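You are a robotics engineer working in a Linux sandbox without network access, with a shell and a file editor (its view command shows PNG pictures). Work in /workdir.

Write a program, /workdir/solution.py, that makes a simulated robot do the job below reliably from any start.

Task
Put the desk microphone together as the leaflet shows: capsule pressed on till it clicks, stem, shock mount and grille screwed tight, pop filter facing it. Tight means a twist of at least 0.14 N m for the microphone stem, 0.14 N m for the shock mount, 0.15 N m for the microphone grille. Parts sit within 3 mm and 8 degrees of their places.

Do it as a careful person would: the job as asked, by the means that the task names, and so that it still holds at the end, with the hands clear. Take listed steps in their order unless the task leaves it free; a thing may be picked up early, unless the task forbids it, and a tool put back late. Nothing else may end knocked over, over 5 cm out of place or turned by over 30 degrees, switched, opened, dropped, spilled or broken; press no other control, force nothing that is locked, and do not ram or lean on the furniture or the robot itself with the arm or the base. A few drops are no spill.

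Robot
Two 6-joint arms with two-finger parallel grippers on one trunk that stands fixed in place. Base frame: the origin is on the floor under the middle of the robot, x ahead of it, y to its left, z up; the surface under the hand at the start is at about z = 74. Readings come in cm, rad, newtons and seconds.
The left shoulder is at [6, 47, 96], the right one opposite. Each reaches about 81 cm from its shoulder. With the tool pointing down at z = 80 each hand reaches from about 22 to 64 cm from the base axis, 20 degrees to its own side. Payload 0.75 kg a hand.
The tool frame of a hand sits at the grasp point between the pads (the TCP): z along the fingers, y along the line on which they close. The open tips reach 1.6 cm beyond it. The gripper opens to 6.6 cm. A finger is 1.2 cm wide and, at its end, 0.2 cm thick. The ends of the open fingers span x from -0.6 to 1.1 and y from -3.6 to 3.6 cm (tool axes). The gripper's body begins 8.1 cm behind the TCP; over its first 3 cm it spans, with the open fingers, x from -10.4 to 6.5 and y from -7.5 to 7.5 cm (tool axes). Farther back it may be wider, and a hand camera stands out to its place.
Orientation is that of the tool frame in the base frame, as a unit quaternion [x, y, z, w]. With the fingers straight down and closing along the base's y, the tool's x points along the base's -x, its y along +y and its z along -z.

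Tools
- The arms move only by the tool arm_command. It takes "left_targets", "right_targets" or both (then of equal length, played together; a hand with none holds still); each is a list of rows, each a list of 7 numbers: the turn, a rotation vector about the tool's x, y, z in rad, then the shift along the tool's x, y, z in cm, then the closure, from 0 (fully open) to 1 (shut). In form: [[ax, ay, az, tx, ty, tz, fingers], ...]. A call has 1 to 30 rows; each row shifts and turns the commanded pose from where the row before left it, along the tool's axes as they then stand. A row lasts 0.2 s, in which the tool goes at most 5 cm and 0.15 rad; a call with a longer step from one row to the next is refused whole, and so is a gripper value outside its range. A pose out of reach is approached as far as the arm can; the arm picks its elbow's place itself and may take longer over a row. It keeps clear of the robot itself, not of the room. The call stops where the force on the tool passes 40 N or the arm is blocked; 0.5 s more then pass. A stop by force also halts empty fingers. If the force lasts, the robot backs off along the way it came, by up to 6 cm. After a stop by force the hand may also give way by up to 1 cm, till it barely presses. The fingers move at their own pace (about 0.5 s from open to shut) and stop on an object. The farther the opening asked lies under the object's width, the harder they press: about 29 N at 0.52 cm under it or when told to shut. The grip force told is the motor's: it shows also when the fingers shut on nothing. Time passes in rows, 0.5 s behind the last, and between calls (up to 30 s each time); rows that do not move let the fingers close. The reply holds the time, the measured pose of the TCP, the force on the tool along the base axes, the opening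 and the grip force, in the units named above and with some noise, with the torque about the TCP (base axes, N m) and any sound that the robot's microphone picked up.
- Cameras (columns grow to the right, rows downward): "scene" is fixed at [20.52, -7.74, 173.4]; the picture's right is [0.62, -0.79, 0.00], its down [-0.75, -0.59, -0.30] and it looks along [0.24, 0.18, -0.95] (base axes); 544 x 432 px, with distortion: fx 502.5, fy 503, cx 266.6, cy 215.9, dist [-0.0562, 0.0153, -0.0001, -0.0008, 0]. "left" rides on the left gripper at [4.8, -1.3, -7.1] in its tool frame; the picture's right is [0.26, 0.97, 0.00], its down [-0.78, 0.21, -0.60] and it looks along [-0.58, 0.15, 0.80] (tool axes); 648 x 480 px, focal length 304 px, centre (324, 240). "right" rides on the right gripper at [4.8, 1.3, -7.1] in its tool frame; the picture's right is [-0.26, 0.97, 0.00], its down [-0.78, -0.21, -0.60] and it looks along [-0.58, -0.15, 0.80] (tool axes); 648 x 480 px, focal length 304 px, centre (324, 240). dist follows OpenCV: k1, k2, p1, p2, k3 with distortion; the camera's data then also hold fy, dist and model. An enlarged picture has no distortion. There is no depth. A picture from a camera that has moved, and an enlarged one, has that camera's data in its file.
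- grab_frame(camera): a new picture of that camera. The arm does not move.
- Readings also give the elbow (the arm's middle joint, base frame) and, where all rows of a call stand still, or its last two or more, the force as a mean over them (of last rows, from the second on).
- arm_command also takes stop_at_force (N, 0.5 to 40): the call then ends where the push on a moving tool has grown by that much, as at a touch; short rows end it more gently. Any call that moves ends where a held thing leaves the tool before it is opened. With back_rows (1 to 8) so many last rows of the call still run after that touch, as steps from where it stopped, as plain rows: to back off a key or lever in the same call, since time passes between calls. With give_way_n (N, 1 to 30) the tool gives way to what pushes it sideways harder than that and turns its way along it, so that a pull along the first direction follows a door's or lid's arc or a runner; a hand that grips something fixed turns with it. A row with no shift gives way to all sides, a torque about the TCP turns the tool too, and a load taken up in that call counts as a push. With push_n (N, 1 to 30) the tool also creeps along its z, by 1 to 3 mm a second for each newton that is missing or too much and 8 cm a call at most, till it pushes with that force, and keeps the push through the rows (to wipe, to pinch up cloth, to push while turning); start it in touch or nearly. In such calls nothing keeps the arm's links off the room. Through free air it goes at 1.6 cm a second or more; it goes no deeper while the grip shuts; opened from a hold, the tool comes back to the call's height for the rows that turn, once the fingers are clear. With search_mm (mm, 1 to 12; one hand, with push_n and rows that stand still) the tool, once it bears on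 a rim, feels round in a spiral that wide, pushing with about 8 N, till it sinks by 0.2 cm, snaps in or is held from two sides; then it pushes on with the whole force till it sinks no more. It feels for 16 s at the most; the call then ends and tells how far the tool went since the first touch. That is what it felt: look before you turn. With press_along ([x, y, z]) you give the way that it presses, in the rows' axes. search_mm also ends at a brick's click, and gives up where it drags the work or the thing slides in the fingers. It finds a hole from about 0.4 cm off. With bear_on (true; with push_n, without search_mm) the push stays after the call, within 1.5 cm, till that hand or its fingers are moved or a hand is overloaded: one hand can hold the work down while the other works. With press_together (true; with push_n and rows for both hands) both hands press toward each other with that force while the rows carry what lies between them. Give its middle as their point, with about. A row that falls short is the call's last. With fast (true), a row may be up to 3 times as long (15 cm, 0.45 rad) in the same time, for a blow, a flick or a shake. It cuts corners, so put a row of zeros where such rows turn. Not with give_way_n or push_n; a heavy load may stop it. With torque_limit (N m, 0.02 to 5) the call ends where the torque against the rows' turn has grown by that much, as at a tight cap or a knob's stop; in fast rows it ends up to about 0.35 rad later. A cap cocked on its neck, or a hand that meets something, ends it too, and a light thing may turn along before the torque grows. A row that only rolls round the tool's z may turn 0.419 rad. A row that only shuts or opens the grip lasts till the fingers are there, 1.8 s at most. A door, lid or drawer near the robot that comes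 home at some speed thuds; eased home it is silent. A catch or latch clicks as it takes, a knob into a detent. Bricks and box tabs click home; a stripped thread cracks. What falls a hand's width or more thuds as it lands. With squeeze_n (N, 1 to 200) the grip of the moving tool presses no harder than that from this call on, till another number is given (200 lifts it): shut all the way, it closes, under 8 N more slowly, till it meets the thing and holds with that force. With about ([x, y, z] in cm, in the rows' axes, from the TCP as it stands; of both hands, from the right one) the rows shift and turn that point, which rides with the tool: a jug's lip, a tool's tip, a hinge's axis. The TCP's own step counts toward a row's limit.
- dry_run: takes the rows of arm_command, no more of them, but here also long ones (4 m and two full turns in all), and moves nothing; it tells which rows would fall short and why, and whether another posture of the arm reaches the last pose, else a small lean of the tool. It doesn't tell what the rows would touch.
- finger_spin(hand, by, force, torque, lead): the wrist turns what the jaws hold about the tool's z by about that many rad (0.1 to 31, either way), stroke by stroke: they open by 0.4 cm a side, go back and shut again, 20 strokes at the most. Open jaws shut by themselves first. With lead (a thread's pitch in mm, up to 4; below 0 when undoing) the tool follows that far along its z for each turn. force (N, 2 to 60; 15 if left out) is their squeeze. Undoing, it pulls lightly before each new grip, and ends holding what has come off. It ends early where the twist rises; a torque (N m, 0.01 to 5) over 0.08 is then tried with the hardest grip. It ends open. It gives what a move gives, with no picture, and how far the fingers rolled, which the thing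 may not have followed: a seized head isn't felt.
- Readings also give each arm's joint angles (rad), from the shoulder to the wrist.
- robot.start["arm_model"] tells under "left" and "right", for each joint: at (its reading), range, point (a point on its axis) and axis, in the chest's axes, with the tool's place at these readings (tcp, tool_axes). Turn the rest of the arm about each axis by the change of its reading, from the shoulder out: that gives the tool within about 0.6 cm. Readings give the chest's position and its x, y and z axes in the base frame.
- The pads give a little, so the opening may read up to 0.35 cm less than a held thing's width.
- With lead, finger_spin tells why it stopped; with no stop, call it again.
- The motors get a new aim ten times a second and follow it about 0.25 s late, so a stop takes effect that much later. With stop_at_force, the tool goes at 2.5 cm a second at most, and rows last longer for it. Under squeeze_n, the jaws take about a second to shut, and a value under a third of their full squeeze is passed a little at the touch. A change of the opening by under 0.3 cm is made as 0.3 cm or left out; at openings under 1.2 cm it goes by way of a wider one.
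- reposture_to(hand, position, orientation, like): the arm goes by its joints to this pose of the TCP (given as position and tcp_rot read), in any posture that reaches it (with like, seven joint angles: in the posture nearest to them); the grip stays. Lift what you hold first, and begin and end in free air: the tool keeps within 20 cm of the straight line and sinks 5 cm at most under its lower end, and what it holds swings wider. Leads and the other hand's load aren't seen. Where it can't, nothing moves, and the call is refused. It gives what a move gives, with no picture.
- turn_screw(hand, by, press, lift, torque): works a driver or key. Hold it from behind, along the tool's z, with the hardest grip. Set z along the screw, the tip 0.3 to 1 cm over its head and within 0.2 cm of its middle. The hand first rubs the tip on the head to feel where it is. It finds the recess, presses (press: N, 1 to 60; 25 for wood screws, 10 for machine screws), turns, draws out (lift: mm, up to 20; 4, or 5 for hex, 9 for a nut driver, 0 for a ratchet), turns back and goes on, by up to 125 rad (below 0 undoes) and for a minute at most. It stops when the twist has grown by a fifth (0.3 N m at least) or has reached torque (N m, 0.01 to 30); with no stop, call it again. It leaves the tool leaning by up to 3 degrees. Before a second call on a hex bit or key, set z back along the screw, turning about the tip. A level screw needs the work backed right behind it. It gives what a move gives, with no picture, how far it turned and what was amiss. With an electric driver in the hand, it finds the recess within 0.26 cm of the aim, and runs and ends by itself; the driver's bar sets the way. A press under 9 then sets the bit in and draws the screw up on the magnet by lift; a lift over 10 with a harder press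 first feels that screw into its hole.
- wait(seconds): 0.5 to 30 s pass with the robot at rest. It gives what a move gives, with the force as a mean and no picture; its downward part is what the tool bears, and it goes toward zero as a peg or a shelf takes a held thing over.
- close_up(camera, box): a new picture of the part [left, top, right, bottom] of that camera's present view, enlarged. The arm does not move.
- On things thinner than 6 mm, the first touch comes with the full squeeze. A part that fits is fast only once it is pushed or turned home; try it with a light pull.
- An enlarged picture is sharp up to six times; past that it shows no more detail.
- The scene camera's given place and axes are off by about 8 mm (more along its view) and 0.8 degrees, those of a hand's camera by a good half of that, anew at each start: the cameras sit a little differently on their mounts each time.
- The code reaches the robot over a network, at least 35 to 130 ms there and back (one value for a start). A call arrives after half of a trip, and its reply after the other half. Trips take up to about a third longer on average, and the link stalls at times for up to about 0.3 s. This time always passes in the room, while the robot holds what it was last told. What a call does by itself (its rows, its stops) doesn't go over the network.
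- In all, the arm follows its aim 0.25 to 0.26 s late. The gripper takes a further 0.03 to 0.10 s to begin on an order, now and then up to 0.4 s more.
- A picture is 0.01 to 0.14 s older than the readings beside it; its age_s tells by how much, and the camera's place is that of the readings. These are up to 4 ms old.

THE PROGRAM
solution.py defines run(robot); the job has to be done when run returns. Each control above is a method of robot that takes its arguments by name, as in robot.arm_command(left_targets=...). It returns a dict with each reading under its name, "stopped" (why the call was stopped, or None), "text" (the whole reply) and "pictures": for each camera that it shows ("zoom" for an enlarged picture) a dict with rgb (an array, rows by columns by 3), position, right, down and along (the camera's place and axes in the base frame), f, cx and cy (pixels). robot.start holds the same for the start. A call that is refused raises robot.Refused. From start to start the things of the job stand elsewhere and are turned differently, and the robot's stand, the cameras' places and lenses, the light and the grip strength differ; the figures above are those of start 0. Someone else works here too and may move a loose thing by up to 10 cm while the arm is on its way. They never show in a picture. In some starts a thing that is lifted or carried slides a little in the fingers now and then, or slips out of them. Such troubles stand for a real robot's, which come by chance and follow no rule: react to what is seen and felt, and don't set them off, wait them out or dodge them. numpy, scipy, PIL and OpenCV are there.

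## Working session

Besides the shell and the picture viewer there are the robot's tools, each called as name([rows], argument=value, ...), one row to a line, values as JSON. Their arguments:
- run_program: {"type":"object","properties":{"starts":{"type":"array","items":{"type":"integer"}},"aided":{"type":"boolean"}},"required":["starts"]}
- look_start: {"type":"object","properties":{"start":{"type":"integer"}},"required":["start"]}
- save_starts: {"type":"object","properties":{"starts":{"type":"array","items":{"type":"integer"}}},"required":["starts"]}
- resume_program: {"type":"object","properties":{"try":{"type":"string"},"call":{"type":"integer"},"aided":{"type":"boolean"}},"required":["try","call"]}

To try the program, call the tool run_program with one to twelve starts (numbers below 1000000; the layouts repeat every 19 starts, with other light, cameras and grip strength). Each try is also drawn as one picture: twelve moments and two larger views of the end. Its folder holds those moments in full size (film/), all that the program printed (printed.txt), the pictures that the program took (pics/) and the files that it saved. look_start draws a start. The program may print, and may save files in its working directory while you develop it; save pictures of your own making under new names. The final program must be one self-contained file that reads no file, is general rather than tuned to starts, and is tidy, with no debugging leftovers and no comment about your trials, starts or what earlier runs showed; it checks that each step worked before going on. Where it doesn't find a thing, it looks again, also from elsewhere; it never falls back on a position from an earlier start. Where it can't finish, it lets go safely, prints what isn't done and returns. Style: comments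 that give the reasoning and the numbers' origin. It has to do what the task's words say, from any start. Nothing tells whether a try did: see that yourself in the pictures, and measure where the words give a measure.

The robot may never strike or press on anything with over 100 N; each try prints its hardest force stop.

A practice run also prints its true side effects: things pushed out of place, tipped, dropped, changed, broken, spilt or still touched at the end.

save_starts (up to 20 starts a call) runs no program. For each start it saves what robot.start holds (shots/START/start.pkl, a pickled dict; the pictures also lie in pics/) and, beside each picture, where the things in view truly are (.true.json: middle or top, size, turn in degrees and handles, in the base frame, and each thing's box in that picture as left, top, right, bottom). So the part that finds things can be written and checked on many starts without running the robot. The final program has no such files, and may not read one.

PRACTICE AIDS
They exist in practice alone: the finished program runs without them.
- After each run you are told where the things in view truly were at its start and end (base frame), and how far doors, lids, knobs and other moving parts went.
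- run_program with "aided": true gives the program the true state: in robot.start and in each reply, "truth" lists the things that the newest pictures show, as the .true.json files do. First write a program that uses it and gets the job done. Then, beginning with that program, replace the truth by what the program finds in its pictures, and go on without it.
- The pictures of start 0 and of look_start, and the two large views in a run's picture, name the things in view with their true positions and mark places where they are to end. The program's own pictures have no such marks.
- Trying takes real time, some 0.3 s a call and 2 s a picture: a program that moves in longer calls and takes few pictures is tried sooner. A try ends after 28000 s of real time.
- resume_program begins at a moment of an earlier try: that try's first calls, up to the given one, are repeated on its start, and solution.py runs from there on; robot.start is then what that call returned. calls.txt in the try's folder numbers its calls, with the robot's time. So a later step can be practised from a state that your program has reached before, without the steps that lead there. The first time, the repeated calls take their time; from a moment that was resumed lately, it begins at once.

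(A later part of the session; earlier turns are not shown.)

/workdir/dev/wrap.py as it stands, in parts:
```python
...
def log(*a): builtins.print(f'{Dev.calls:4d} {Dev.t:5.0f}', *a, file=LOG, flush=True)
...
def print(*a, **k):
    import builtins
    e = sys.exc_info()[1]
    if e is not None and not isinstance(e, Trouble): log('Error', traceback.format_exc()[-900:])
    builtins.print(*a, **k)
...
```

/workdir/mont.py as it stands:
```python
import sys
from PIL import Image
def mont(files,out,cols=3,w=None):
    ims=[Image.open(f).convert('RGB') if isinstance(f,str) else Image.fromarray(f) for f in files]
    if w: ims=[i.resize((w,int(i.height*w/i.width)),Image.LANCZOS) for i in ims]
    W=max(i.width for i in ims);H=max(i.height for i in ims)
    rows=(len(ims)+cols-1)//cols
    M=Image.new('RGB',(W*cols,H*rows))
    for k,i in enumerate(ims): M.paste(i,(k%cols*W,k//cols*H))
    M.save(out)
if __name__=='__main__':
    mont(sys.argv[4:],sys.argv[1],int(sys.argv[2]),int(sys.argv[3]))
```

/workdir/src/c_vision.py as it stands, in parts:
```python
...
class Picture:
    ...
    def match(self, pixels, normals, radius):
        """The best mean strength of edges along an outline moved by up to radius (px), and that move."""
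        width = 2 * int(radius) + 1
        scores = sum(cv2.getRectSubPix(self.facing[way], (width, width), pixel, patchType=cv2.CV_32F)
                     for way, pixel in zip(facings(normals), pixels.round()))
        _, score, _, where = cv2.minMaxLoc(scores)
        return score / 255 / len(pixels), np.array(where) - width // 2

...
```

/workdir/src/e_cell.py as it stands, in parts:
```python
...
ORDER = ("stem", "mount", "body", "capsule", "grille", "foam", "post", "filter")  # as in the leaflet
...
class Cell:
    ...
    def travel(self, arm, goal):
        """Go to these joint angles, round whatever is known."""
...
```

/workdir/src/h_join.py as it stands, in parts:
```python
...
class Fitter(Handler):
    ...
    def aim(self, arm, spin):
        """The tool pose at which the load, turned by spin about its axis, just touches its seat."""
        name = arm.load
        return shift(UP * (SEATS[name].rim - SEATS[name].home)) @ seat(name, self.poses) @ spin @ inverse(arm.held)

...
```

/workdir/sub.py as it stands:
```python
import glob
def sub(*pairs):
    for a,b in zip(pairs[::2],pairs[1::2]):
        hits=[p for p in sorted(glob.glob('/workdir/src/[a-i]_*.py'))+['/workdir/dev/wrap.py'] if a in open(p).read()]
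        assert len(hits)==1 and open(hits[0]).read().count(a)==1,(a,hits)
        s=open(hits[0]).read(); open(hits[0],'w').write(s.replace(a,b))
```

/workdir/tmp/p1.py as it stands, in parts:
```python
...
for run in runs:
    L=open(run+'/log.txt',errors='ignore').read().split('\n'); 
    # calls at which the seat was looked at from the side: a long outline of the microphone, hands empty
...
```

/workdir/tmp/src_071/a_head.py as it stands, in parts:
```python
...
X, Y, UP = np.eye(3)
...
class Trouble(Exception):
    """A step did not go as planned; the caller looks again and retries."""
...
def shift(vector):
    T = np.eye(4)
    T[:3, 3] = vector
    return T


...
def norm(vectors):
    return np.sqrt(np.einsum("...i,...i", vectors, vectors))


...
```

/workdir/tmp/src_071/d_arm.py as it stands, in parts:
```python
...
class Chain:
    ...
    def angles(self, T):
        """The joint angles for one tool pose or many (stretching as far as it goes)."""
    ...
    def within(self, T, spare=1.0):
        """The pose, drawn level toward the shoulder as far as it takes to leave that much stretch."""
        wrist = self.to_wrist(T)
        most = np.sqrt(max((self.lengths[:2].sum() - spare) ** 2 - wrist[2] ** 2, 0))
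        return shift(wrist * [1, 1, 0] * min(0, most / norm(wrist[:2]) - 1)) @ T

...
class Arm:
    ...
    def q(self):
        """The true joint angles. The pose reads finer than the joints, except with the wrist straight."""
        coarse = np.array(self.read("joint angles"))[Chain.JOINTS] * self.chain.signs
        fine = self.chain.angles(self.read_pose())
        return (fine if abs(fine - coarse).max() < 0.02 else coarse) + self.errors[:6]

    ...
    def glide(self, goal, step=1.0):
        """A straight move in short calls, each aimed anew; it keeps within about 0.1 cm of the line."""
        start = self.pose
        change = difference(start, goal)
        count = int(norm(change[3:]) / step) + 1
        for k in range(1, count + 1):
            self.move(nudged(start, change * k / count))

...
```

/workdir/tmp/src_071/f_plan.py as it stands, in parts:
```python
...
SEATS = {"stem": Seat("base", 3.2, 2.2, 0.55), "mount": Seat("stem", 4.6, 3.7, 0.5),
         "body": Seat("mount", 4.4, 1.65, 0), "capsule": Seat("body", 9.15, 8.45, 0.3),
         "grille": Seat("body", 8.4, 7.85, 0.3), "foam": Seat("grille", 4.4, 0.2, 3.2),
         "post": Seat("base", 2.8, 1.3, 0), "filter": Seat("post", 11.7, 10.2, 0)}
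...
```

```bash
cd /workdir; cp -r src tmp/src_075; cat > tmp/e1.py <<'EOF'
from sub import sub
sub('''# Where a part is carried:''','''# How high over its seat's rim a part is lined up. The capsule stands 1.9 cm over the rim that takes the grille.
HOVER = dict.fromkeys(ORDER, 1.5) | {"grille": 2.7}
# Where a part is carried:''',
'''lift = SEATS[name].rim - SEATS[name].home + 1.5''','''lift = SEATS[name].rim - SEATS[name].home + HOVER[name]''',
'''        """Come down to 1.5 cm over the seat, seeing load and seat in the same pictures; returns the aim."""
        name, support = arm.load, SEATS[arm.load].support
        for height in (2.2, 1.5):
''','''        """Come down to just over the seat, seeing load and seat in the same pictures; returns the aim."""
        name, support = arm.load, SEATS[arm.load].support
        for height in (HOVER[name] + 0.7, HOVER[name]):
''',
'''        arm.glide(shift(1.5 * UP) @ goal)
        return goal
''','''        for height in sorted({HOVER[name], 1.5}, reverse=True):
            arm.glide(shift(height * UP) @ goal)
        return goal
''',
'''        self.travel(arm, arm.chain.angles(arm.chain.within(shift(3.5 * UP) @ self.aim(arm, spin), 0.3)))
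''','''        above = shift((HOVER[name] + 2) * UP) @ self.aim(arm, spin)
        self.travel(arm, arm.chain.angles(arm.chain.within(above, 0.3)))
''',
'''                break
        else:
            arm.glide(shift(2.5 * UP) @ goal)
            raise Trouble(f"the {name} doesn't find its seat")
''','''                break
            arm.glide(shift((HOVER[name] + 0.7) * UP) @ goal)
        else:
            raise Trouble(f"the {name} doesn't find its seat")
''',
'''"capsule": (0.4, 2.0), "filter": (1.1, 1.7)}''','''"capsule": (0.4, 2.0), "post": (4.2, 1.2), "filter": (1.1, 1.7)}''',
'''name in ("mount", "capsule")
''','''name in ("mount", "capsule", "post")
''')
EOF
python3 tmp/e1.py; cat src/c_vision.py
```

```text
# ---------------------------------------------------------------- pictures

DESK = grid(np.arange(26, 66, 2), np.arange(-44, 30, 2)) + UP * TABLE  # mostly bare table


def camera_pose(data):
    T = shift(data["position"])
    T[:3, :3] = Rotation.from_matrix(np.c_[data["right"], data["down"], data["along"]]).as_matrix()
    return T


def dimness(colours):
    """A gain that lifts edges on dark parts to about the strength of those on bright ones."""
    return 8 / np.sqrt(colours.mean(-1) + 4)


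def facings(normals):
    """Which of eight directions each edge faces."""
    return np.round(bearing(normals) * 8 / np.pi).astype(int) % 8


class Picture:
    """A pinhole picture, its camera's pose, and the solids (with their poses) known to be in the way."""

    def __init__(self, data, pose, blockers=()):
        self.pose, self.blockers = pose, list(blockers)
        self.focal, self.centre = data["f"], np.array([data["cx"], data["cy"]])
        self.size = np.array(data["rgb"].shape[1::-1])
        self.smooth = cv2.GaussianBlur(data["rgb"].astype("f4"), (0, 0), 1.0)

        # The strength of the edges that face each of eight directions, capped so that all clear ones count alike.
        across, down = (cv2.Sobel(self.smooth, -1, *order) / 8 for order in ((1, 0), (0, 1)))
        gain = dimness(self.smooth)
        along = [norm(across * math.cos(k * np.pi / 8) + down * math.sin(k * np.pi / 8)) * gain for k in range(8)]
        levels = (np.clip((along[k] - 0.7 * along[k - 4] - 1) * 64, 0, 255).astype(np.uint8) for k in range(8))
        self.facing = np.array([cv2.dilate(level, None) for level in levels])

        # Each pixel's brightness, blueness and redness, as logs of ratios to the table's colour.
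        logs, pixels = np.log(self.smooth + 4), self.project(DESK)
        seen = self.sees(DESK)
        table = np.median(self.lookup(logs, pixels[seen]) if seen.any() else logs.reshape(-1, 3), 0)
        self.tints = (logs - table) @ np.array([[1 / 3, -1, 1], [1 / 3, 0, -1], [1 / 3, 1, 0]], "f4")
        self.bare = (abs(self.tints - [-0.15, -0.02, 0]) < [0.5, 0.13, 0.065]).all(-1)  # the table, lit or shaded
        self.scenery = np.zeros_like(self.bare)  # what is known to show none of the parts

    @property
    def eye(self):
        return self.pose[:3, 3]

    def project(self, points):
        local = (points - self.eye) @ self.pose[:3, :3]
        return self.focal * local[..., :2] / np.maximum(local[..., 2:], 0.1) + self.centre

    def ray(self, pixel):
        return np.insert((pixel - self.centre) / self.focal, 2, 1, -1) @ self.pose[:3, :3].T

    def onto(self, pixel, height):
        """The point at that height which the pixel shows (a far one if it looks upward)."""
        ray = self.ray(pixel)
        return self.eye + ray * (height - self.eye[2]) / min(ray[2], -1e-3)

    def scale(self, point):
        """Pixels per cm at that point."""
        return self.focal / norm(point - self.eye)

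    def inside(self, pixels, border=3):
        return ((pixels > border) & (pixels < self.size - 1 - border)).all(-1)

    def lookup(self, image, pixels):
        pixels = np.clip(pixels + 0.5, 0, self.size - 1).astype(int)
        return image[pixels[..., 1], pixels[..., 0]]

    def sees(self, points):
        return self.inside(self.project(points)) & (depths(self.eye, points - self.eye, self.blockers, INSET) > 1).all(0)

    def behind(self, pieces):
        """The same picture, with these solids in the way too."""
        other = copy.copy(self)
        other.blockers = self.blockers + pieces
        return other

    def changes(self, earlier):
        """Where the picture differs from an earlier one of the same view by more than the grain."""
        return abs(cv2.blur(self.tints - earlier.tints, (5, 5)) / [0.25, 0.1, 0.06]).max(-1) > 1

    def shows(self, name, T):
        """Whether most of the part would be in view at that pose."""
        points = apply(T, SKIN[name][::len(SKIN[name]) // 20])
        return self.sees(points).mean() > 0.6

    def colouring(self, name, T):
        """The share of the part that has the right colour at that pose, and the share of bare table round it."""
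        corners, margin = self.project(apply(T, CORNERS[name])), 0.7 * self.scale(T[:3, 3])
        pixels = grid(*np.linspace(corners.min(0) - margin, corners.max(0) + margin, 36).T)[:, :2]
        pixels = pixels[self.inside(pixels)]
        found = depths(self.eye, self.ray(pixels), [(solid, T) for solid in SHAPES[name]] + self.blockers)
        missed, right, total = found.min(0) == np.inf, 0, 1e-9
        for paint, (mean, spread) in TINTS.items():
            own = np.isin(found.argmin(0), [k for k, solid in enumerate(SHAPES[name]) if solid.paint == paint])
            fitting = norm((self.lookup(self.tints, pixels[own & ~missed]) - mean) / spread) < 2.3
            if len(fitting):  # by the root of its area, so that a small patch of another paint counts too
                right, total = right + fitting.mean() * len(fitting) ** 0.5, total + len(fitting) ** 0.5
        return right / total, self.lookup(self.bare, pixels[missed]).sum() / max(1, missed.sum())

    def mask(self, pieces):
        """The pixels covered by these solids, each with its pose."""
        mask = np.zeros(self.size[::-1], np.uint8)
        for solid, T in pieces:
            corners = apply(T, solid.corners)
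            if ((corners - self.eye) @ self.pose[:3, 2]).max() > 1:
                cv2.fillConvexPoly(mask, cv2.convexHull(self.project(corners).round().astype("i4")), 1)
        return mask

    def outline(self, solids, T, spacing):
        """The visible edge points of a shape at pose T, their pixels and the edges' normals in the picture."""
        points, directions = outline(solids, apply(inverse(T), self.eye), spacing)
        points = apply(T, points)
        pixels = self.project(points)
        along = self.project(points + 0.01 * directions @ T[:3, :3].T) - pixels
        normals = along[:, ::-1] * [1, -1] / (norm(along)[:, None] + 1e-9)
        seen = np.flatnonzero(self.sees(points))
        cells = (pixels[seen] / (0.7 * spacing * self.scale(T[:3, 3]))).round() @ [1, 10000]
        seen = np.sort(seen[np.unique(cells, return_index=True)[1]])  # edges that fall on one another count once
        return points[seen], pixels[seen], normals[seen]

    def match(self, pixels, normals, radius):
        """The best mean strength of edges along an outline moved by up to radius (px), and that move."""
        width = 2 * int(radius) + 1
        scores = sum(cv2.getRectSubPix(self.facing[way], (width, width), pixel, patchType=cv2.CV_32F)
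                     for way, pixel in zip(facings(normals), pixels.round()))
        _, score, _, where = cv2.minMaxLoc(scores)
        return score / 255 / len(pixels), np.array(where) - width // 2

    def edges(self, pixels, normals, spread):
        """How far along each normal (px) the likeliest edge lies, and a weight from its strength."""
        reach = int(3 * spread) + 2
        steps = np.arange(-reach - 1, reach + 2)
        line = pixels[:, None] + normals[:, None] * steps[:, None]
        aside = (normals[:, ::-1] * [1, -1])[:, None]
        profile = sum(cv2.remap(self.smooth, (line + k * aside).astype("f4"), None, cv2.INTER_LINEAR,
                                borderMode=cv2.BORDER_REPLICATE) for k in (-1.5, 0, 1.5)) / 3
        slope = norm(profile[:, 2:] - profile[:, :-2]) / 2
        before, here, after = slope[:, :-2], slope[:, 1:-1], slope[:, 2:]
        strength = here * dimness(profile[:, 2:-2])
        peaks = (here >= after) & (here > before) & (strength > 1.5)  # the grain stays under 1.5
        merit = peaks * np.sqrt(strength) * np.exp(-0.5 * (steps[2:-2] / spread) ** 2)
        best = np.arange(len(pixels)), merit.argmax(1)
        a, b, c = before[best], here[best], after[best]
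        found = merit[best] > 0.3
        offsets = steps[2:-2][best[1]] + 0.5 * (a - c) / (a - 2 * b + c - 1e-9)
        return np.where(found, offsets, 0), found * np.minimum(strength[best] / 8, 1)


class Fit:
    """The pose near a guess at which a shape's edges lie best on those in one or more pictures.

    sigma tells how far the guess may be off: three turns about the axes of frame, then three shifts along them.
    The search begins at start, and looks for edges as far as reach (cm) at first. length is that of the visible
    outline, quality the share of it that ends on an edge, merit the same less a toll for straying from the guess,
    and information the inverse covariance that the pictures give.
    """

    def __init__(self, pictures, solids, guess, sigma, reach=0.4, frame=None, start=None):
        frame = shift(guess[:3, 3]) if frame is None else frame
        to_frame = np.kron(np.eye(2), frame[:3, :3].T)
        to_frame[3:, :3] = frame[:3, :3].T @ np.cross(np.eye(3), (frame - guess)[:3, 3]).T
        prior = to_frame.T @ np.diag(1 / np.square(sigma)) @ to_frame
        scale = pictures[0].scale(guess[:3, 3])
        self.pose, self.information = guess if start is None else start, np.zeros((6, 6))
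        self.quality = self.merit = self.length = 0.0
        close = max(1, 0.05 * scale)  # the shapes are good to about 0.05 cm
        for spread in np.geomspace(max(reach * scale, 2), 1.5 * close, 7):
            rows = []
            for picture in pictures:
                points, pixels, normals = picture.outline(solids, self.pose, 4 / scale)
                if len(points) < 10:
                    self.length = 0.0
                    return
                motions = [np.cross(axis, points - self.pose[:3, 3]) for axis in np.eye(3)] + list(np.eye(3))
                slopes = [((picture.project(points + 1e-3 * m) - pixels) * normals).sum(1) / 1e-3 for m in motions]
                rows.append((np.transpose(slopes), *picture.edges(pixels, normals, spread)))
            J, offsets, strengths = map(np.concatenate, zip(*rows))
            change, gone, self.length = np.zeros(6), difference(guess, self.pose), len(J) * 4 / scale
            for _ in range(4):
                misses = offsets - J @ change
                weights = strengths / (1 + (2 * misses / spread) ** 2) ** 2 / spread ** 2
                self.information = J.T @ (J * weights[:, None])
                change = np.linalg.solve(self.information + prior, J.T @ (weights * offsets) - prior @ gone)
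            self.pose = nudged(self.pose, change)
        self.quality = np.mean((abs(misses) < close) & (strengths > 0.2))
        self.merit = self.quality - 0.005 * gone @ prior @ gone


DRAWS = np.random.default_rng(0).normal(0, 1.2, (20000, 6))


def best_fit(pictures, solids, guess, sigma, frame=None):
    """A single fit may cling to a shadow, or to the wrong one of two close edges. So poses are drawn from all
    over the guess's range, and fits are begun at the 24 distinct ones whose outlines lie most on edges."""
    frame = shift(guess[:3, 3]) if frame is None else frame
    best = Fit(pictures, solids, guess, sigma, 0.2, frame)
    moves, scores = np.zeros((len(DRAWS), 4, 4)) + np.eye(4), -0.005 * np.square(DRAWS).sum(1)
    moves[:, :3] = np.dstack([Rotation.from_rotvec(DRAWS[:, :3] * sigma[:3]).as_matrix(), DRAWS[:, 3:] * sigma[3:]])
    for picture in pictures:
        points, _, normals = picture.outline(solids, guess, 3 / picture.scale(guess[:3, 3]))
        if len(points) < 20:
            return best
        some = np.linspace(0, len(points) - 1, 100).astype(int)
        points, ways = apply(inverse(frame), points[some]), facings(normals[some])
        for poses, share in zip(np.split(frame @ moves, 20), np.split(scores, 20)):
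            pixels = picture.project(np.c_[points, np.ones(100)] @ poses[:, :3].transpose(0, 2, 1))
            x, y = np.clip(pixels + 0.5, 0, picture.size - 1).astype(int).T
            share += picture.facing[ways[:, None], y, x].mean(0) / 255 / len(pictures)
    moves = moves[np.argsort(-scores)[:1000]]
    places = np.array([apply(M, points[::20]) for M in moves])
    for _ in range(24):
        if len(moves):
            fit = Fit(pictures, solids, guess, sigma, 0.12, frame, frame @ moves[0] @ inverse(frame) @ guess)
            best = max(best, fit, key=lambda fit: fit.merit)
            distinct = norm(places - places[0]).max(1) > 0.1 + 0.3 * min(sigma[3], 0.7)
            moves, places = moves[distinct], places[distinct]
    return best


def sighted(picture, solids, guess, span):
    """The guess, swung about the camera to where the shape's outline matches best within span (rad).

    This is for a camera whose aim is not yet known: its error moves and rolls the whole picture.
    """
    _, pixels, normals = picture.outline(solids, guess, 6 / picture.scale(guess[:3, 3]))
    if len(pixels) < 20:
        return guess
    centre = pixels.mean(0)
    _, move, roll = max(((*picture.match((pixels - centre) @ about(2, roll)[:2, :2].T * size + centre, normals,
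                                         span * picture.focal), roll)
                         for roll in np.linspace(-span / 2, span / 2, 2 * int(span / 0.06) + 1)
                         for size in np.linspace(0.94, 1.06, 7)), key=lambda match: match[0])
    ray = picture.ray(centre) / norm(picture.ray(centre))
    swing = aligning(ray, picture.ray(centre + move)) @ turn(ray * roll)
    return shift(picture.eye) @ swing @ shift(-picture.eye) @ guess


def best_match(picture, name, guess, radius):
    """How well the part's outline matches at best when shifted level by up to radius, and the pose there."""
    centre = middle(name, guess)
    _, pixels, normals = picture.outline(SHAPES[name], guess, HEIGHT[name] ** 0.5 / 5)
    if len(pixels) < 20:
        return 0, guess
    score, move = picture.match(pixels, normals, radius * picture.scale(centre))
    return score, shift(picture.onto(picture.project(centre) + move, centre[2]) - centre) @ guess


def likeness(picture, name, fit):
    """The fit's quality, lowered where the colours are wrong or there is no table round it (as in the leaflet)."""
    right, bare = picture.colouring(name, fit.pose)
    return fit.quality * right * min(1, 0.5 + bare)


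def refined(picture, name, guess, tilting=0.01, sinking=0.2):
    """The likeness and the fit of the part, from a close guess that may be tilted (rad) and too high or low (cm)."""
    fit = Fit([picture], SHAPES[name], guess, [tilting, tilting, 0.15, 0.3 + sinking, 0.3 + sinking, sinking])
    return likeness(picture, name, fit), fit


def evidence(picture, name, fit):
    """Of two stances with like outlines, the true one explains more edges; chance gives a likeness of 0.2."""
    return (likeness(picture, name, fit) - 0.2) * fit.length


class Calibration:
    """Sightings of the base and of the fingers by the hand cameras, and the arms' errors that explain them."""

    # Expected sizes: the readings are "2 to 6 degrees" off, the cameras half a degree and half a cm.
    SIGMA = np.r_[0.03, 0.012, 0.015, 0.05, 0.03, 0.05, [0.01] * 3, [0.5] * 3]

    def __init__(self, arms, guess):
        self.arms, self.guess, self.sightings, self.fingers = arms, guess, [], {}
        self.change = np.zeros(3)  # how the base is turned and shifted on the table, from the guess

    def base(self, change=None):
        return nudged(self.guess, np.r_[0, 0, self.change if change is None else change, 0])

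    def add_base(self, arm, picture, pose, information):
        axes = np.kron(np.eye(2), picture.pose[:3, :3])
        # Play in the joints adds about 0.1 degree and 0.1 cm to what the picture leaves open.
        covariance = np.linalg.inv(axes.T @ information @ axes) + np.diag([0.002 ** 2] * 3 + [0.1 ** 2] * 3)
        self.sightings.append((self.arms.index(arm), arm.q - arm.errors[:6], inverse(picture.pose) @ pose,
                               np.linalg.inv(np.linalg.cholesky(covariance))))
        self.solve()

    def add_fingers(self, arm, pictures):
        """In the median of pictures from many poses only the fingers stay sharp."""
        picture = copy.copy(pictures[0])
        picture.smooth = np.median([p.smooth for p in pictures], 0)
        lines = np.r_[FINGER_LINES, FINGER_LINES * [1, -1, 1]]
        points = np.linspace(lines[:, 0], lines[:, 1], 10)
        for spread in (8, 5, 3, 2):
            picture.pose = arm.on_mount(arm.errors)
            pixels = picture.project(points)
            along = np.gradient(pixels, axis=0).reshape(-1, 2)
            pixels, normals = pixels.reshape(-1, 2), along[:, ::-1] * [1, -1] / norm(along)[:, None]
            offsets, strengths = picture.edges(pixels, normals, spread)
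            self.fingers[self.arms.index(arm)] = (picture, points.reshape(-1, 3), pixels + normals * offsets[:, None],
                                                  normals * strengths[:, None] / spread)
            self.solve()

    def solve(self):
        x = least_squares(self.misfit, np.r_[self.arms[0].errors, self.arms[1].errors, self.change],
                          loss="soft_l1", f_scale=2, x_scale="jac", ftol=1e-4).x
        self.arms[0].errors, self.arms[1].errors, self.change = x[:12], x[12:24], x[24:]

    def misfit(self, x):
        errors, base = x[:24].reshape(2, 12), self.base(x[24:])
        mounts = [arm.on_mount(own) for arm, own in zip(self.arms, errors)]
        misses = [weight @ difference(seen, inverse(self.arms[k].chain.tool(q + errors[k, :6]) @ mounts[k]) @ base)
                  for k, q, seen, weight in self.sightings]
        for k, (picture, points, pixels, normals) in self.fingers.items():
            picture.pose = mounts[k]
            misses.append(((picture.project(points) - pixels) * normals).sum(1))
        return np.concatenate([*misses, (errors / self.SIGMA).ravel(), x[24:] / [0.03, 1.5, 1.5]])
```

```bash
cd /workdir; grep -a "examine grille\|stance grille" runs/07*/log.txt runs/06*/log.txt | sed 's/  */ /g; s/runs\///; s/\/log.txt//' | grep stance | cut -c1-130 | tail -40; cat tmp/lib.py | head -60; ls runs/075_start56 | head -20; ls runs/075_start56/pics | wc -l
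```

```text
075_start56:1314 2310 stance grille 0 [ 15.44 -11.61 1.18] ([29.2, 5.7, 76.2], -27.0, 180)
075_start56:1360 2394 stance grille REFUTED ([29.2, 5.7, 76.2], -27.0, 180)
075_start56:1376 2444 stance grille 90 [ 11.98 -13.26 1.11] ([29.2, 5.7, 76.2], -27.0, 180)
075_start56:1421 2521 stance grille REFUTED ([29.2, 5.7, 76.2], -27.0, 180)
075_start56:1437 2571 stance grille REFUTED ([29.2, 5.7, 76.2], -27.0, 180)
075_start56:1443 2589 stance grille 92 [ 14.22 -10.42 2.05] ([29.2, 5.7, 76.2], -27.0, 180)
075_start56:1499 2720 stance grille 90 [ 12.15 -12.93 1.13] ([29.2, 5.7, 76.2], -27.0, 180)
075_start56:1539 2782 stance grille REFUTED ([29.2, 5.7, 76.2], -27.0, 180)
075_start56:1555 2833 stance grille 89 [ 14.04 -15.96 0.79] ([29.2, 5.7, 76.2], -27.0, 180)
075_start56:1595 2895 stance grille 88 [ 14.19 -16.08 0.71] ([29.2, 5.7, 76.2], -27.0, 180)
075_start56:1635 2959 stance grille 86 [ 13.92 -16.69 0.84] ([29.2, 5.7, 76.2], -27.0, 180)
075_start56:1675 3021 stance grille 87 [ 13.96 -16.7 0.72] ([29.2, 5.7, 76.2], -27.0, 180)
075_start56:1715 3084 stance grille 94 [ 13.94 -16.88 0.84] ([29.2, 5.7, 76.2], -27.0, 180)
075_start56:1755 3147 stance grille REFUTED ([29.2, 5.7, 76.2], -27.0, 180)
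075_start56:1771 3202 stance grille REFUTED ([29.2, 5.7, 76.2], -27.0, 180)
075_start56:1777 3216 stance grille REFUTED ([29.2, 5.7, 76.2], -27.0, 180)
075_start56:1802 3276 stance grille 88 [ 14.12 -15.74 0.67] ([29.2, 5.7, 76.2], -27.0, 180)
075_start56:1842 3339 stance grille 86 [ 14.15 -16.19 0.42] ([29.2, 5.7, 76.2], -27.0, 180)
075_start56:1882 3403 stance grille 85 [ 14.12 -16.28 0.37] ([29.2, 5.7, 76.2], -27.0, 180)
075_start56:1922 3466 stance grille 84 [ 14.17 -16.36 0.35] ([29.2, 5.7, 76.2], -27.0, 180)
075_start58: 849 1281 stance grille 179 [-0.25 0.03 -0.07] ([34.7, 9.6, 76.2], -14.0, 180)
075_start58:1060 1558 stance grille 3 [-0.16 -0.01 -0.22] ([38.3, 9.7, 76.2], 119.0, 0)
075_start58:1237 1798 stance grille 2 [-0.21 -0. -0.21] ([38.3, 10.3, 76.2], 107.0, 0)
075_start58:1408 2033 stance grille 3 [-0.21 0.1 -0.16] ([38.3, 10.2, 76.2], 105.0, 0)
075_start58:1587 2274 stance grille 2 [-0.19 0.09 -0.13] ([39.3, 11.4, 76.2], 86.0, 0)
075_start58:1833 2568 stance grille REFUTED ([37.1, 8.5, 76.2], -73.0, 180)
075_start58:1851 2636 stance grille 180 [-0.19 0.05 -0.05] ([37.1, 8.5, 76.2], -73.0, 180)
075_start58:2163 3072 stance grille 90 [-0.48 0.27 -0.09] ([46.5, 29.4, 76.1], 11.0, 90)
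075_start58:2212 3154 stance grille 90 [-0.45 0.31 -0.13] ([46.1, 29.3, 76.1], 11.0, 90)
075_start58:2290 3260 stance grille REFUTED ([44.4, 32.7, 76.2], 100.0, 0)
075_start58:2308 3324 stance grille 1 [-0.42 0.21 -0.12] ([44.4, 32.7, 76.2], 100.0, 0)
066_start25: 461 772 stance grille 0 [0.27 1.29 0.04] ([29.9, 19.6, 76.2], -63.0, 180)
066_start26: 359 634 stance grille 0 [-28.48 23.62 0.09] ([60.8, -26.3, 76.1], 92.0, 90)
066_start26: 456 783 stance grille 90 [ 0.23 -0.9 0.04] ([60.8, -26.3, 76.1], 92.0, 90)
066_start26: 559 919 stance grille 90 [ 2.63 -0.88 -1.23] ([57.4, -27.0, 77.4], 164.0, 180)
066_start26: 605 988 stance grille 180 [ 1.7 0.3 -1.11] ([57.2, -28.6, 77.4], -174.0, 180)
069_start38: 872 1496 stance grille 90 [ 0.52 0.46 -0.12] ([42.9, 18.1, 76.1], -84.0, 90)
069_start39: 625 1020 stance grille 89 [-0.26 0.17 -0.08] ([45.6, 16.1, 76.1], -14.0, 90)
069_start40:1035 1937 stance grille 91 [0.29 0.62 0.19] ([21.2, 28.4, 76.1], -28.0, 90)
069_start41: 438 703 stance grille 179 [-0.23 -0.24 -0.25] ([55.0, -44.3, 76.2], 50.0, 180)
import pickle,glob,sys,time,os
sys.path.insert(0,'/workdir')
from mont import mont
for f in os.environ.get('SRC','a_head b_shapes c_vision d_arm e_cell f_plan').split(): exec(compile(open(f'/workdir/src/{f}.py').read(),f,'exec'))
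np.set_printoptions(suppress=True,linewidth=220,precision=2)
NAMES={'microphone base':'base','microphone stem':'stem','shock mount':'mount','microphone body':'body','microphone capsule':'capsule','microphone grille':'grille','foam windshield':'foam','pop filter post':'post','pop filter':'filter','peg board':'board'}
def truth_pose(t):
    T = turn(UP * t['yaw'] * DEG) @ turn(Y * t['tilt'] * DEG); return placed(T, t['centre'] - T[:3, 2] * t['size'][2] / 2)
RUNS={int(d.split('start')[1]):d for d in sorted(glob.glob('/workdir/runs/04[56]_*'))}
def load(st):
    D=pickle.load(open(RUNS[st]+'/data.pkl','rb'))
    class R: start=D['start']
    D['robot']=R; D['P']={NAMES[n]:truth_pose(t) for n,t in D['truth'].items() if n in NAMES}
    for n,T in D['P'].items():
        if n not in('stem','post','filter'): T[2,3]=74
    for k,p in enumerate(D['pics']): p['rgb']=cv2.imread(f'{RUNS[st]}/k{k}.png')[...,::-1].copy()
    return D
def handpic(arm,p):
    T=arm.chain.tool(p['q']+arm.errors[:6])
    arm.readings={arm.side+'_position':arm.chain.tool(p['q'])[:3,3],arm.side+'_tcp_rot':Rotation.from_matrix(arm.chain.tool(p['q'])[:3,:3]).as_quat(),arm.side+'_finger_gap':6.6,arm.side+'_joint angles':np.insert(p['q']*arm.chain.signs,2,0)}
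    return Picture(p,T@arm.on_mount(arm.errors),[(s,T@shift(Y*k*p['gap']/2)) for k,s in FINGERS])
def draw(pic,solids,T,size=260,im=None,col=(255,0,0),zoom=None):
    o=(255*(pic.smooth/255)**.7).astype('u1') if im is None else im
    uv=pic.outline(solids,T,3/pic.scale(T[:3,3]))[1]
    if not len(uv): return np.zeros((size,size,3),'u1')
    c=(uv.min(0)+uv.max(0))/2; k=zoom or min(4,.85*size/np.ptp(uv,axis=0).max())
    o=cv2.warpAffine(o,np.c_[np.eye(2)*k,size/2-k*c],(size,size),flags=cv2.INTER_CUBIC)
    for u in (uv-c)*k+size/2: cv2.circle(o,tuple((u*16).astype(int).tolist()),12,col,-1,cv2.LINE_AA,4)
    return o
import json
def loadfit(path):
    d=pickle.load(open(path,'rb')); run=os.path.dirname(os.path.dirname(path))
    files=sorted(glob.glob(run+'/pics/*.png'),key=lambda f:int(os.path.basename(f).split('_')[0]))
    if 'raw' in d: f=min((f for f in files if 'zoom' not in f and 'scene' not in f),key=lambda f:norm(np.array(json.load(open(f[:-3]+'json'))['position'])-d['raw']))
    else: f=files[d['n']]
    rgb=cv2.imread(f)[...,::-1].copy()
    bl=[((([x for _,x in FINGERS]+GRIPPER)[i] if m=='finger' else SHAPES[m][min(i,len(SHAPES[m])-1)]),T) for (m,i),T in d['blockers']]
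    d['rgb']=rgb; d['file']=f; d['pic']=Picture(dict(rgb=rgb,f=d['f'],cx=d['c'][0],cy=d['c'][1]),d['pose'],bl)
    return d
calls.txt
film
film.png
fits
log.txt
pics
printed.txt
solution.py
state_87.pkl
1244
```

```bash
cd /workdir; grep -a "grille" runs/075_start56/log.txt | grep -av "meas\|find\|insp" | sed 's/  */ /g' | cut -c1-150 | head -40; ls runs/075_start56/fits | grep -a "exam.*grille.*jpg\|genex.*grille.*jpg" | head; cat tmp/st.py | head -50
```

```text
 87 201 poses base[51. -6.]:[0.72 0.39 0. ] foam[ 48. -22.]:[ 0.59 0.33 -0.02] grille[34. 8.]:[0.47 0.33 0.07] mount[ 32. -11.]:[0.57 0.17 0.02] body[
 704 1053 GRIP grille r lean20 c0.3 at[33.6 7.8 74.1] q[ 1.1 0.9 1.1 -0. 0.8 0. ]
 729 1084 RESULT DROP grille from [33.9 8.06 79.41] to ([32.3, 0.2, 76.2], 147.0, 180)
 729 1084 let go right grille [34.1 8.33 83.19] F [1.0, 2.3, -0.9]
 765 1143 there grille False
 769 1160 there grille False
 773 1175 !! trouble: the grille is not on its seat
 773 1175 examine grille [ 43.77 -10.14 77.33]
 779 1189 examine grille q0.41 l23 d [ 0.4 -1.2 -3.7] [-0.42 0.21 -0.07] err [ 11.1 -10.27 1.1 ] tilt 180 pic 128
 779 1189 examine grille q0.34 l28 d [ 0.3 -0.1 -5.1] [-1.01 0.68 0.23] err [10.66 -9.64 1.36] tilt 180 pic 128
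 779 1189 examine grille q0.31 l32 d [-0.4 0.2 2.9] [-0.19 0.02 -0.02] err [ 11.17 -10.34 1.08] tilt 180 pic 128
 779 1189 examine grille q0.44 l24 d [-0.3 0.3 -3.3] [-0.65 0.38 0.04] err [ 10.89 -10.07 1.15] tilt 180 pic 128
 779 1189 examine grille q0.48 l28 d [ -1.8 0.9 -12.1] [-1.15 0.49 0.21] err [ 10.68 -10.15 1.25] tilt 180 pic 128
 779 1189 stance grille REFUTED ([32.3, 0.2, 76.2], 147.0, 180)
 779 1189 examine grille [ 43.77 -10.14 77.33]
 785 1204 examine grille q0.40 l24 d [ 0.2 1.2 -7.7] [-0.58 -0.17 -0.44] err [ 11. -10.79 0.66] tilt 180 pic 131
 785 1204 examine grille q0.38 l26 d [ 4.3 -2.1 -8.4] [-1.24 -0.22 -0.6 ] err [ 10.52 -10.72 0.7 ] tilt 180 pic 131
 785 1204 examine grille q0.39 l24 d [-0.3 1.4 -1.5] [-0.47 -0.33 -0.41] err [ 11. -10.74 0.65] tilt 180 pic 131
 785 1204 examine grille q0.40 l26 d [ 1.7 -1.3 -0.2] [-0.21 -0.09 -0.24] err [ 11.24 -10.45 0.96] tilt 180 pic 131
 785 1204 examine grille q0.38 l31 d [-2.4 1.5 -8.1] [-0.69 0.38 0.23] err [ 11.02 -10.16 1.25] tilt 180 pic 131
 785 1204 stance grille REFUTED ([32.3, 0.2, 76.2], 147.0, 180)
 804 1250 examine grille [32.76 0.46 76.29]
 811 1268 stance grille 178 [ 0.6 0.09 -0.17] ([32.3, 0.2, 76.2], 147.0, 180)
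 812 1268 poses base[ 40. -10.]:[ 0.64 0.34 -0.03] foam[ 48. -22.]:[ 0.59 0.33 -0.02] board[ 59. -27.]:[ 0.78 0.24 -0.06] post[ 60. -22.]:[ 0.75 0.22 
 812 1268 GRIP grille l lean52 c3.9 at[32.9 0.4 78.5] q[-0.8 1. 1.2 -1. 1.3 2.1]
 841 1329 let go left grille [32.27 12.26 74.59] F [-2.6, 1.9, 2.7]
 848 1336 GRIP grille l lean-40 c2.7 at[31.4 12.1 76.2] q[-1.2 1. 1. 0.4 1.6 0.6]
 875 1366 let go left grille [31.36 12.26 76.5 ] F [-0.5, 1.9, 0.1]
 881 1370 !! trouble: the grille is not where it was expected
 915 1422 examine grille [30.8 10.16 76.02]
 922 1437 stance grille REFUTED ([29.2, 5.7, 76.2], -27.0, 180)
 924 1447 !! trouble: the grille is not on its seat
 928 1463 there grille False
 932 1479 !! trouble: the grille is not on its seat
 932 1479 examine grille [42.43 -5.08 77.34]
 938 1494 stance grille REFUTED ([29.2, 5.7, 76.2], -27.0, 180)
 938 1494 examine grille [42.43 -5.08 77.34]
 944 1512 stance grille 99 [ 12.97 -12.76 0.77] ([29.2, 5.7, 76.2], -27.0, 180)
 945 1512 poses base[ 40. -10.]:[0.58 0.38 0.02] foam[ 48. -22.]:[ 0.59 0.33 -0.02] board[ 59. -27.]:[ 0.78 0.24 -0.06] post[ 60. -22.]:[ 0.75 0.22 -0
 945 1512 !! trouble: no hand can get at the grille
0779_examine_grille.jpg
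0785_examine_grille.jpg
0984_examine_grille.jpg
1000_examine_grille.jpg
1006_examine_grille.jpg
1031_examine_grille.jpg
1087_examine_grille.jpg
1093_examine_grille.jpg
1118_examine_grille.jpg
1143_examine_grille.jpg
import sys,pickle,glob,os,time
for f in sorted(glob.glob('/workdir/src/[a-i]_*.py')): exec(compile(open(f).read(),f,'exec'))
np.set_printoptions(suppress=True,linewidth=220,precision=2)
class U(pickle.Unpickler):
    def persistent_load(s, n): return globals()[n]
def state(run): return U(open(sorted(glob.glob(f'/workdir/runs/{run}/state_*.pkl'),key=lambda f:int(f.split('_')[-1][:-4]))[0],'rb')).load()
def desc(w):
    T = w.pose @ w.grasp.tool; return f"{w.arm.side[0]} lean{np.degrees(np.arcsin(-T[2,0])):.0f} c{w.cost:.1f} at{w.pose[:3,3].round(1)} q{w.arm.chain.angles(T).round(1)}"
```

```bash
cd /workdir; awk '$1+0>=812 && $1+0<=922' runs/075_start56/log.txt | grep -av "CHECKPOINT\|measLS\|poses" | sed 's/  */ /g' | cut -c1-150; ls runs/075_start56/fits | grep "^092[12]"; ls runs/075_start56/pics | grep -a "^09[12]"
```

```text
 812 1268 GRIP grille l lean52 c3.9 at[32.9 0.4 78.5] q[-0.8 1. 1.2 -1. 1.3 2.1]
 817 1298 find grille q0.85 l34 d [ 0.8 -0.6 0. ] [-0.07 -0.03 -0.22] err [ 0.55 0.1 -0.08] tilt 180 pic 144
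 821 1301 find grille q0.87 l31 d [ 0.1 -0.1 -0. ] [0.05 0.08 0.02] err [ 0.6 0.18 -0.06] tilt 180 pic 145
 828 1308 gap 4.0
 833 1312 meas grille q0.87 l14 d [ 0.2 -0.3 0. ] [ 0.08 0.09 -0.05] err [ 0.63 0.33 -0.13] tilt 180 pic 146
 833 1312 measL grille q0.88 l14 d [ 0.4 -1.1 -0.1] [ 0.05 0.07 -0.06] err [ 0.63 0.33 -0.14] tilt 180 pic 146
 833 1312 PUT l lean-40 c3.8 at[32.6 12.2 76.2] q[-0.7 0.6 2. -1.3 0.7 -0.9]
 836 1324 meas grille q0.89 l14 d [-0.5 0.1 -0. ] [-0. -0.01 -0.02] err [0.43 0.2 0.18] tilt 89 pic 147
 836 1324 measL grille q0.92 l11 d [-1.8 0.5 -0.1] [-0.01 -0.03 -0.1 ] err [0.41 0.18 0.15] tilt 89 pic 147
 841 1329 let go left grille [32.27 12.26 74.59] F [-2.6, 1.9, 2.7]
 847 1334 find grille q0.77 l25 d [ 0.1 -0. 0.8] [-1.17 -0.05 0.04] err [0.56 0.27 0.11] tilt 90 pic 148
 848 1336 GRIP grille l lean-40 c2.7 at[31.4 12.1 76.2] q[-1.2 1. 1. 0.4 1.6 0.6]
 852 1345 find grille q0.80 l18 d [-0.1 0. -0.4] [ 0.01 0.13 -0.05] err [0.56 0.41 0.06] tilt 90 pic 149
 856 1348 find grille q0.85 l18 d [-0.1 0.1 0.2] [-0.03 0.02 -0. ] err [0.54 0.42 0.06] tilt 90 pic 150
 863 1355 gap 3.96
 868 1358 meas grille q0.84 l14 d [-0.3 0.1 0. ] [ 0.03 -0.02 0.05] err [0.54 0.42 0.06] tilt 90 pic 151
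 868 1358 measL grille q0.89 l15 d [ 2.8 -1.1 0.2] [ 0.08 0.15 -0.04] err [ 0.6 0.59 -0.16] tilt 90 pic 151
 868 1358 PUT l lean-40 c2.7 at[31.4 12.3 76. ] q[-1.2 1. 1.1 0.4 1.6 0.6]
 869 1358 meas grille q0.80 l15 d [-0.1 0. 0. ] [-0.01 -0.05 0.06] err [ 0.53 0.68 -2.34] tilt 90 pic 152
 869 1358 measL grille q0.82 l17 d [ 2.6 -2.1 1.1] [ 0.01 -0.07 -0.06] err [ 0.59 0.66 -2.58] tilt 90 pic 152
 875 1366 let go left grille [31.36 12.26 76.5 ] F [-0.5, 1.9, 0.1]
 881 1370 find grille q0.16 l17 d [-0. 0. 0.1] [-0.34 -0.22 -0.02] err [ 1.27 4.27 -0.19] tilt 180 pic 153
 881 1370 !! trouble: the grille is not where it was expected
 881 1370 TROUBLE
 881 1370 let go left None None F [0.6, -0.2, -1.7]
 915 1422 examine grille [30.8 10.16 76.02]
 922 1437 stance grille REFUTED ([29.2, 5.7, 76.2], -27.0, 180)
092_left.json
092_left.png
```

```bash
cd /workdir; cat > tmp/sunk.py <<'EOF'
import re,glob,sys
import numpy as np
pat=re.compile(r'^\s*(\d+)\s+\d+\s+(meas|measL|measLS) (\w+) q([\d.]+) l(\d+) d \[(.*?)\] \[(.*?)\] err \[(.*?)\] tilt (\S+)')
n=0
for f in sorted(glob.glob('runs/0[67]*/log.txt')):
    cur={}
    for l in open(f,errors='ignore'):
        m=pat.match(l)
        if not m: continue
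        cur[m[2]]=(float(m[4]),int(m[5]),np.array(m[8].split(),float),np.array(m[7].split(),float))
        if m[2]=='measLS' and len(cur)==3:
            a,b,c=cur['meas'],cur['measL'],cur['measLS']; fit=b if b[0]>a[0]+.1 else a; cur={}; n+=m[3]=='grille'
            dz=fit[2][2]-c[2][2]
            if (dz>1 and c[0]>fit[0]-.15) or abs(fit[2][2])>.8 and fit[2][2]>-5 and fit[2][2]<5:
                print(f[5:-8],m[1],m[3],'tilt',m[9],'fit q%.2f l%d ez %.2f'%(fit[0],fit[1],fit[2][2]),'| sunk q%.2f l%d ez %.2f'%(c[0],c[1],c[2][2]),'lateral %.2f'%np.linalg.norm(fit[2][:2]-c[2][:2]))
print(n)
EOF
python3 tmp/sunk.py | awk '{k=$1 $3; c[k]++; if (c[k]<=4) print}' | head -70
```

```text
066_start26 477 grille tilt 90 fit q0.84 l22 ez 0.19 | sunk q0.82 l22 ez -1.93 lateral 0.36
066_start26 478 grille tilt 90 fit q0.79 l21 ez -2.03 | sunk q0.74 l22 ez -3.71 lateral 0.84
066_start26 518 grille tilt 177 fit q0.65 l20 ez 0.05 | sunk q0.59 l21 ez -1.61 lateral 0.83
066_start26 519 grille tilt 177 fit q0.47 l22 ez -1.63 | sunk q0.49 l21 ez -3.32 lateral 0.68
066_start26 702 capsule tilt 1 fit q0.56 l11 ez -0.05 | sunk q0.54 l11 ez -1.41 lateral 0.60
066_start30 406 mount tilt 89 fit q0.58 l24 ez 0.30 | sunk q0.58 l25 ez -2.24 lateral 0.27
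067_start23 136 stem tilt 100 fit q0.88 l15 ez 0.12 | sunk q0.74 l15 ez -1.19 lateral 0.60
067_start27 1137 capsule tilt 93 fit q0.73 l6 ez 0.66 | sunk q0.81 l6 ez -1.18 lateral 0.22
067_start27 1170 capsule tilt 89 fit q0.69 l8 ez 0.33 | sunk q0.70 l8 ez -1.63 lateral 0.37
068_start32 566 grille tilt 1 fit q0.70 l15 ez -0.07 | sunk q0.66 l15 ez -1.08 lateral 1.01
068_start36 139 stem tilt 100 fit q0.82 l16 ez 0.17 | sunk q0.71 l17 ez -1.25 lateral 0.84
069_start41 461 grille tilt 90 fit q0.86 l14 ez 0.34 | sunk q0.86 l16 ez -1.23 lateral 0.36
069_start41 865 mount tilt 90 fit q0.72 l40 ez 0.06 | sunk q0.58 l38 ez -1.63 lateral 0.42
070_start42 137 stem tilt 100 fit q0.88 l15 ez 0.18 | sunk q0.79 l15 ez -1.03 lateral 0.47
070_start44 199 stem tilt 1 fit q0.71 l18 ez 0.29 | sunk q0.64 l17 ez -0.75 lateral 0.51
070_start46 1043 filter tilt 1 fit q0.81 l31 ez 0.19 | sunk q0.68 l24 ez -1.41 lateral 0.49
071_start52 1436 capsule tilt 172 fit q0.57 l14 ez 0.47 | sunk q0.43 l17 ez -1.15 lateral 0.67
071_start52 1565 capsule tilt 178 fit q0.50 l10 ez 1.16 | sunk q0.51 l12 ez 0.20 lateral 0.60
071_start52 1775 capsule tilt 0 fit q0.71 l14 ez 0.26 | sunk q0.62 l13 ez -0.87 lateral 0.32
071_start52 1781 capsule tilt 0 fit q0.69 l15 ez 0.22 | sunk q0.65 l14 ez -1.10 lateral 0.79
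071_start52 2354 filter tilt 58 fit q0.71 l21 ez 4.77 | sunk q0.68 l18 ez 3.91 lateral 1.01
071_start52 2367 filter tilt 58 fit q0.73 l23 ez 17.07 | sunk q0.74 l21 ez 15.26 lateral 0.49
071_start52 2749 filter tilt 58 fit q0.71 l20 ez 1.60 | sunk q0.84 l15 ez -0.12 lateral 0.32
071_start52 2800 filter tilt 58 fit q0.84 l19 ez 1.38 | sunk q0.83 l23 ez 0.12 lateral 0.62
071_start53 1178 grille tilt 90 fit q0.61 l11 ez 16.10 | sunk q0.68 l11 ez 14.34 lateral 0.14
071_start53 1186 grille tilt 90 fit q0.63 l10 ez 18.21 | sunk q0.62 l12 ez 16.62 lateral 0.16
071_start53 1374 grille tilt 91 fit q0.73 l15 ez -0.60 | sunk q0.74 l15 ez -1.94 lateral 0.12
071_start53 1375 grille tilt 91 fit q0.73 l17 ez -2.25 | sunk q0.68 l18 ez -4.04 lateral 0.09
075_start55 1564 filter tilt 0 fit q0.76 l34 ez -0.13 | sunk q0.68 l25 ez -1.25 lateral 0.56
075_start55 1570 filter tilt 1 fit q0.69 l33 ez 0.02 | sunk q0.66 l21 ez -1.70 lateral 0.62
075_start55 1572 filter tilt 0 fit q0.73 l33 ez 0.11 | sunk q0.66 l35 ez -0.93 lateral 0.37
075_start56 648 capsule tilt 0 fit q0.75 l11 ez 0.13 | sunk q0.64 l11 ez -1.14 lateral 0.37
075_start56 836 grille tilt 89 fit q0.89 l14 ez 0.18 | sunk q0.87 l15 ez -1.45 lateral 0.36
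075_start56 868 grille tilt 90 fit q0.84 l14 ez 0.06 | sunk q0.85 l15 ez -2.31 lateral 0.30
075_start56 869 grille tilt 90 fit q0.80 l15 ez -2.34 | sunk q0.79 l17 ez -4.76 lateral 1.28
075_start58 908 grille tilt 90 fit q0.91 l14 ez 0.03 | sunk q0.80 l17 ez -2.43 lateral 1.03
075_start58 1622 grille tilt 1 fit q0.81 l16 ez -0.21 | sunk q0.76 l15 ez -2.20 lateral 0.32
075_start58 1627 grille tilt 5 fit q0.64 l14 ez -2.19 | sunk q0.60 l15 ez -2.70 lateral 0.83
075_start58 1663 grille tilt 5 fit q0.65 l14 ez -2.30 | sunk q0.65 l14 ez -2.67 lateral 0.11
075_start58 2630 filter tilt 0 fit q0.86 l27 ez -0.05 | sunk q0.72 l19 ez -1.45 lateral 0.76
202
```

```bash
cd /workdir; cat > tmp/slid.py <<'EOF'
import re,glob,sys
import numpy as np
pat=re.compile(r'^\s*(\d+)\s+\d+\s+(meas\w*|<genexpr>) (\w+) q([\d.]+) l(\d+) d \[(.*?)\] \[(.*?)\] err \[(.*?)\] tilt (\S+)')
for f in sorted(glob.glob('runs/0[567]*/log.txt')):
    seen=0
    for l in open(f,errors='ignore'):
        m=pat.match(l)
        if not m or m[2] in('measLS','measL'): continue
        e=np.array(m[8].split(),float); d=np.array(m[7].split(),float)
        if (0.6<e[2]<3.5 or d[2]<-.55) and np.linalg.norm(e[:2])<2.5 and seen<3: seen+=1; print(f[5:-8],' '.join(l.split())[:130])
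EOF
python3 tmp/slid.py | head -50
```

```text
065_start13 817 1150 meas grille q0.71 l14 d [ 0. -0. 0.] [0.23 0.38 0.41] err [1.12 0.13 2.46] tilt 5 pic 128
065_start13 821 1160 meas grille q0.68 l15 d [-0.1 0.1 0. ] [ 0.02 0.05 -0.75] err [1.07 0.04 1.68] tilt 5 pic 129
065_start13 823 1164 meas grille q0.65 l15 d [0. 0. 0.] [ 0.14 0.18 -0.03] err [1.19 0.28 1.65] tilt 6 pic 130
065_start17 923 1381 meas grille q0.92 l17 d [-0.1 0.1 0. ] [ 0.02 -0.01 -0.78] err [ 0.46 -0.03 0.05] tilt 1 pic 158
065_start18 435 761 meas mount q0.84 l45 d [ 0.4 -0.3 0. ] [ 0.03 0.02 -0.56] err [ 0.56 0.07 -0.01] tilt 1 pic 79
065_start3 101 226 meas foam q0.92 l25 d [-0.2 0.4 0. ] [ 0.06 -0.03 -0.68] err [-0.13 -0.19 -0.14] tilt 1 pic 48
066_start26 667 1081 meas capsule q0.59 l9 d [-0. -0. 0.] [-0.73 0.38 -0.65] err [ 0.17 -0.63 0.02] tilt 1 pic 198
068_start33 102 227 meas foam q0.93 l22 d [-0.6 -0.2 0. ] [ 0.18 -0.37 -1.34] err [ 0.17 -0.03 0.02] tilt 1 pic 46
068_start37 247 437 meas grille q0.72 l15 d [-0.2 -0.2 0. ] [-0.01 -0.01 -1.14] err [0.36 0.42 0.21] tilt 1 pic 64
069_start39 101 232 meas foam q0.68 l21 d [-0.2 0.2 -0. ] [-0.08 -0.01 -0.41] err [-0.2 -0.11 0.87] tilt 0 pic 42
069_start41 628 1016 meas foam q0.86 l22 d [-0.1 0.1 0. ] [ 0.72 0.36 -0.58] err [-0.12 -0.14 -0.34] tilt 0 pic 193
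070_start48 105 242 meas grille q0.70 l15 d [ 0.1 -0. 0. ] [ 0.14 0.28 -0.64] err [ 0.13 -0.18 0.11] tilt 11 pic 45
071_start51 1353 2060 meas foam q0.91 l15 d [-0.1 0. -0. ] [ 0.12 0.1 -0.57] err [ 0.5 -0.47 0.13] tilt 15 pic 260
071_start52 1565 2192 meas capsule q0.50 l10 d [ 0. -0.1 0. ] [0.63 0.28 0.75] err [0.46 0.22 1.16] tilt 178 pic 201
071_start52 1568 2198 meas capsule q0.48 l11 d [ 0. -0. -0.] [ 0.02 -0.05 0. ] err [0.44 0.14 1.12] tilt 179 pic 202
071_start52 2699 4459 meas filter q0.61 l13 d [-0. 0. -0.] [ 0.1 -0.09 -0.15] err [ 0.4 -0.5 1.48] tilt 58 pic 443
071_start53 2160 3691 meas grille q0.73 l17 d [ 0.1 -0. -0. ] [-0.02 0.09 -0.78] err [-0.17 -0.4 -0.29] tilt 4 pic 546
075_start57 105 215 meas foam q0.83 l23 d [ 0.6 -0.4 0. ] [ 0.04 -0.02 -1.16] err [ 0.61 0.45 -0.14] tilt 1 pic 50
```

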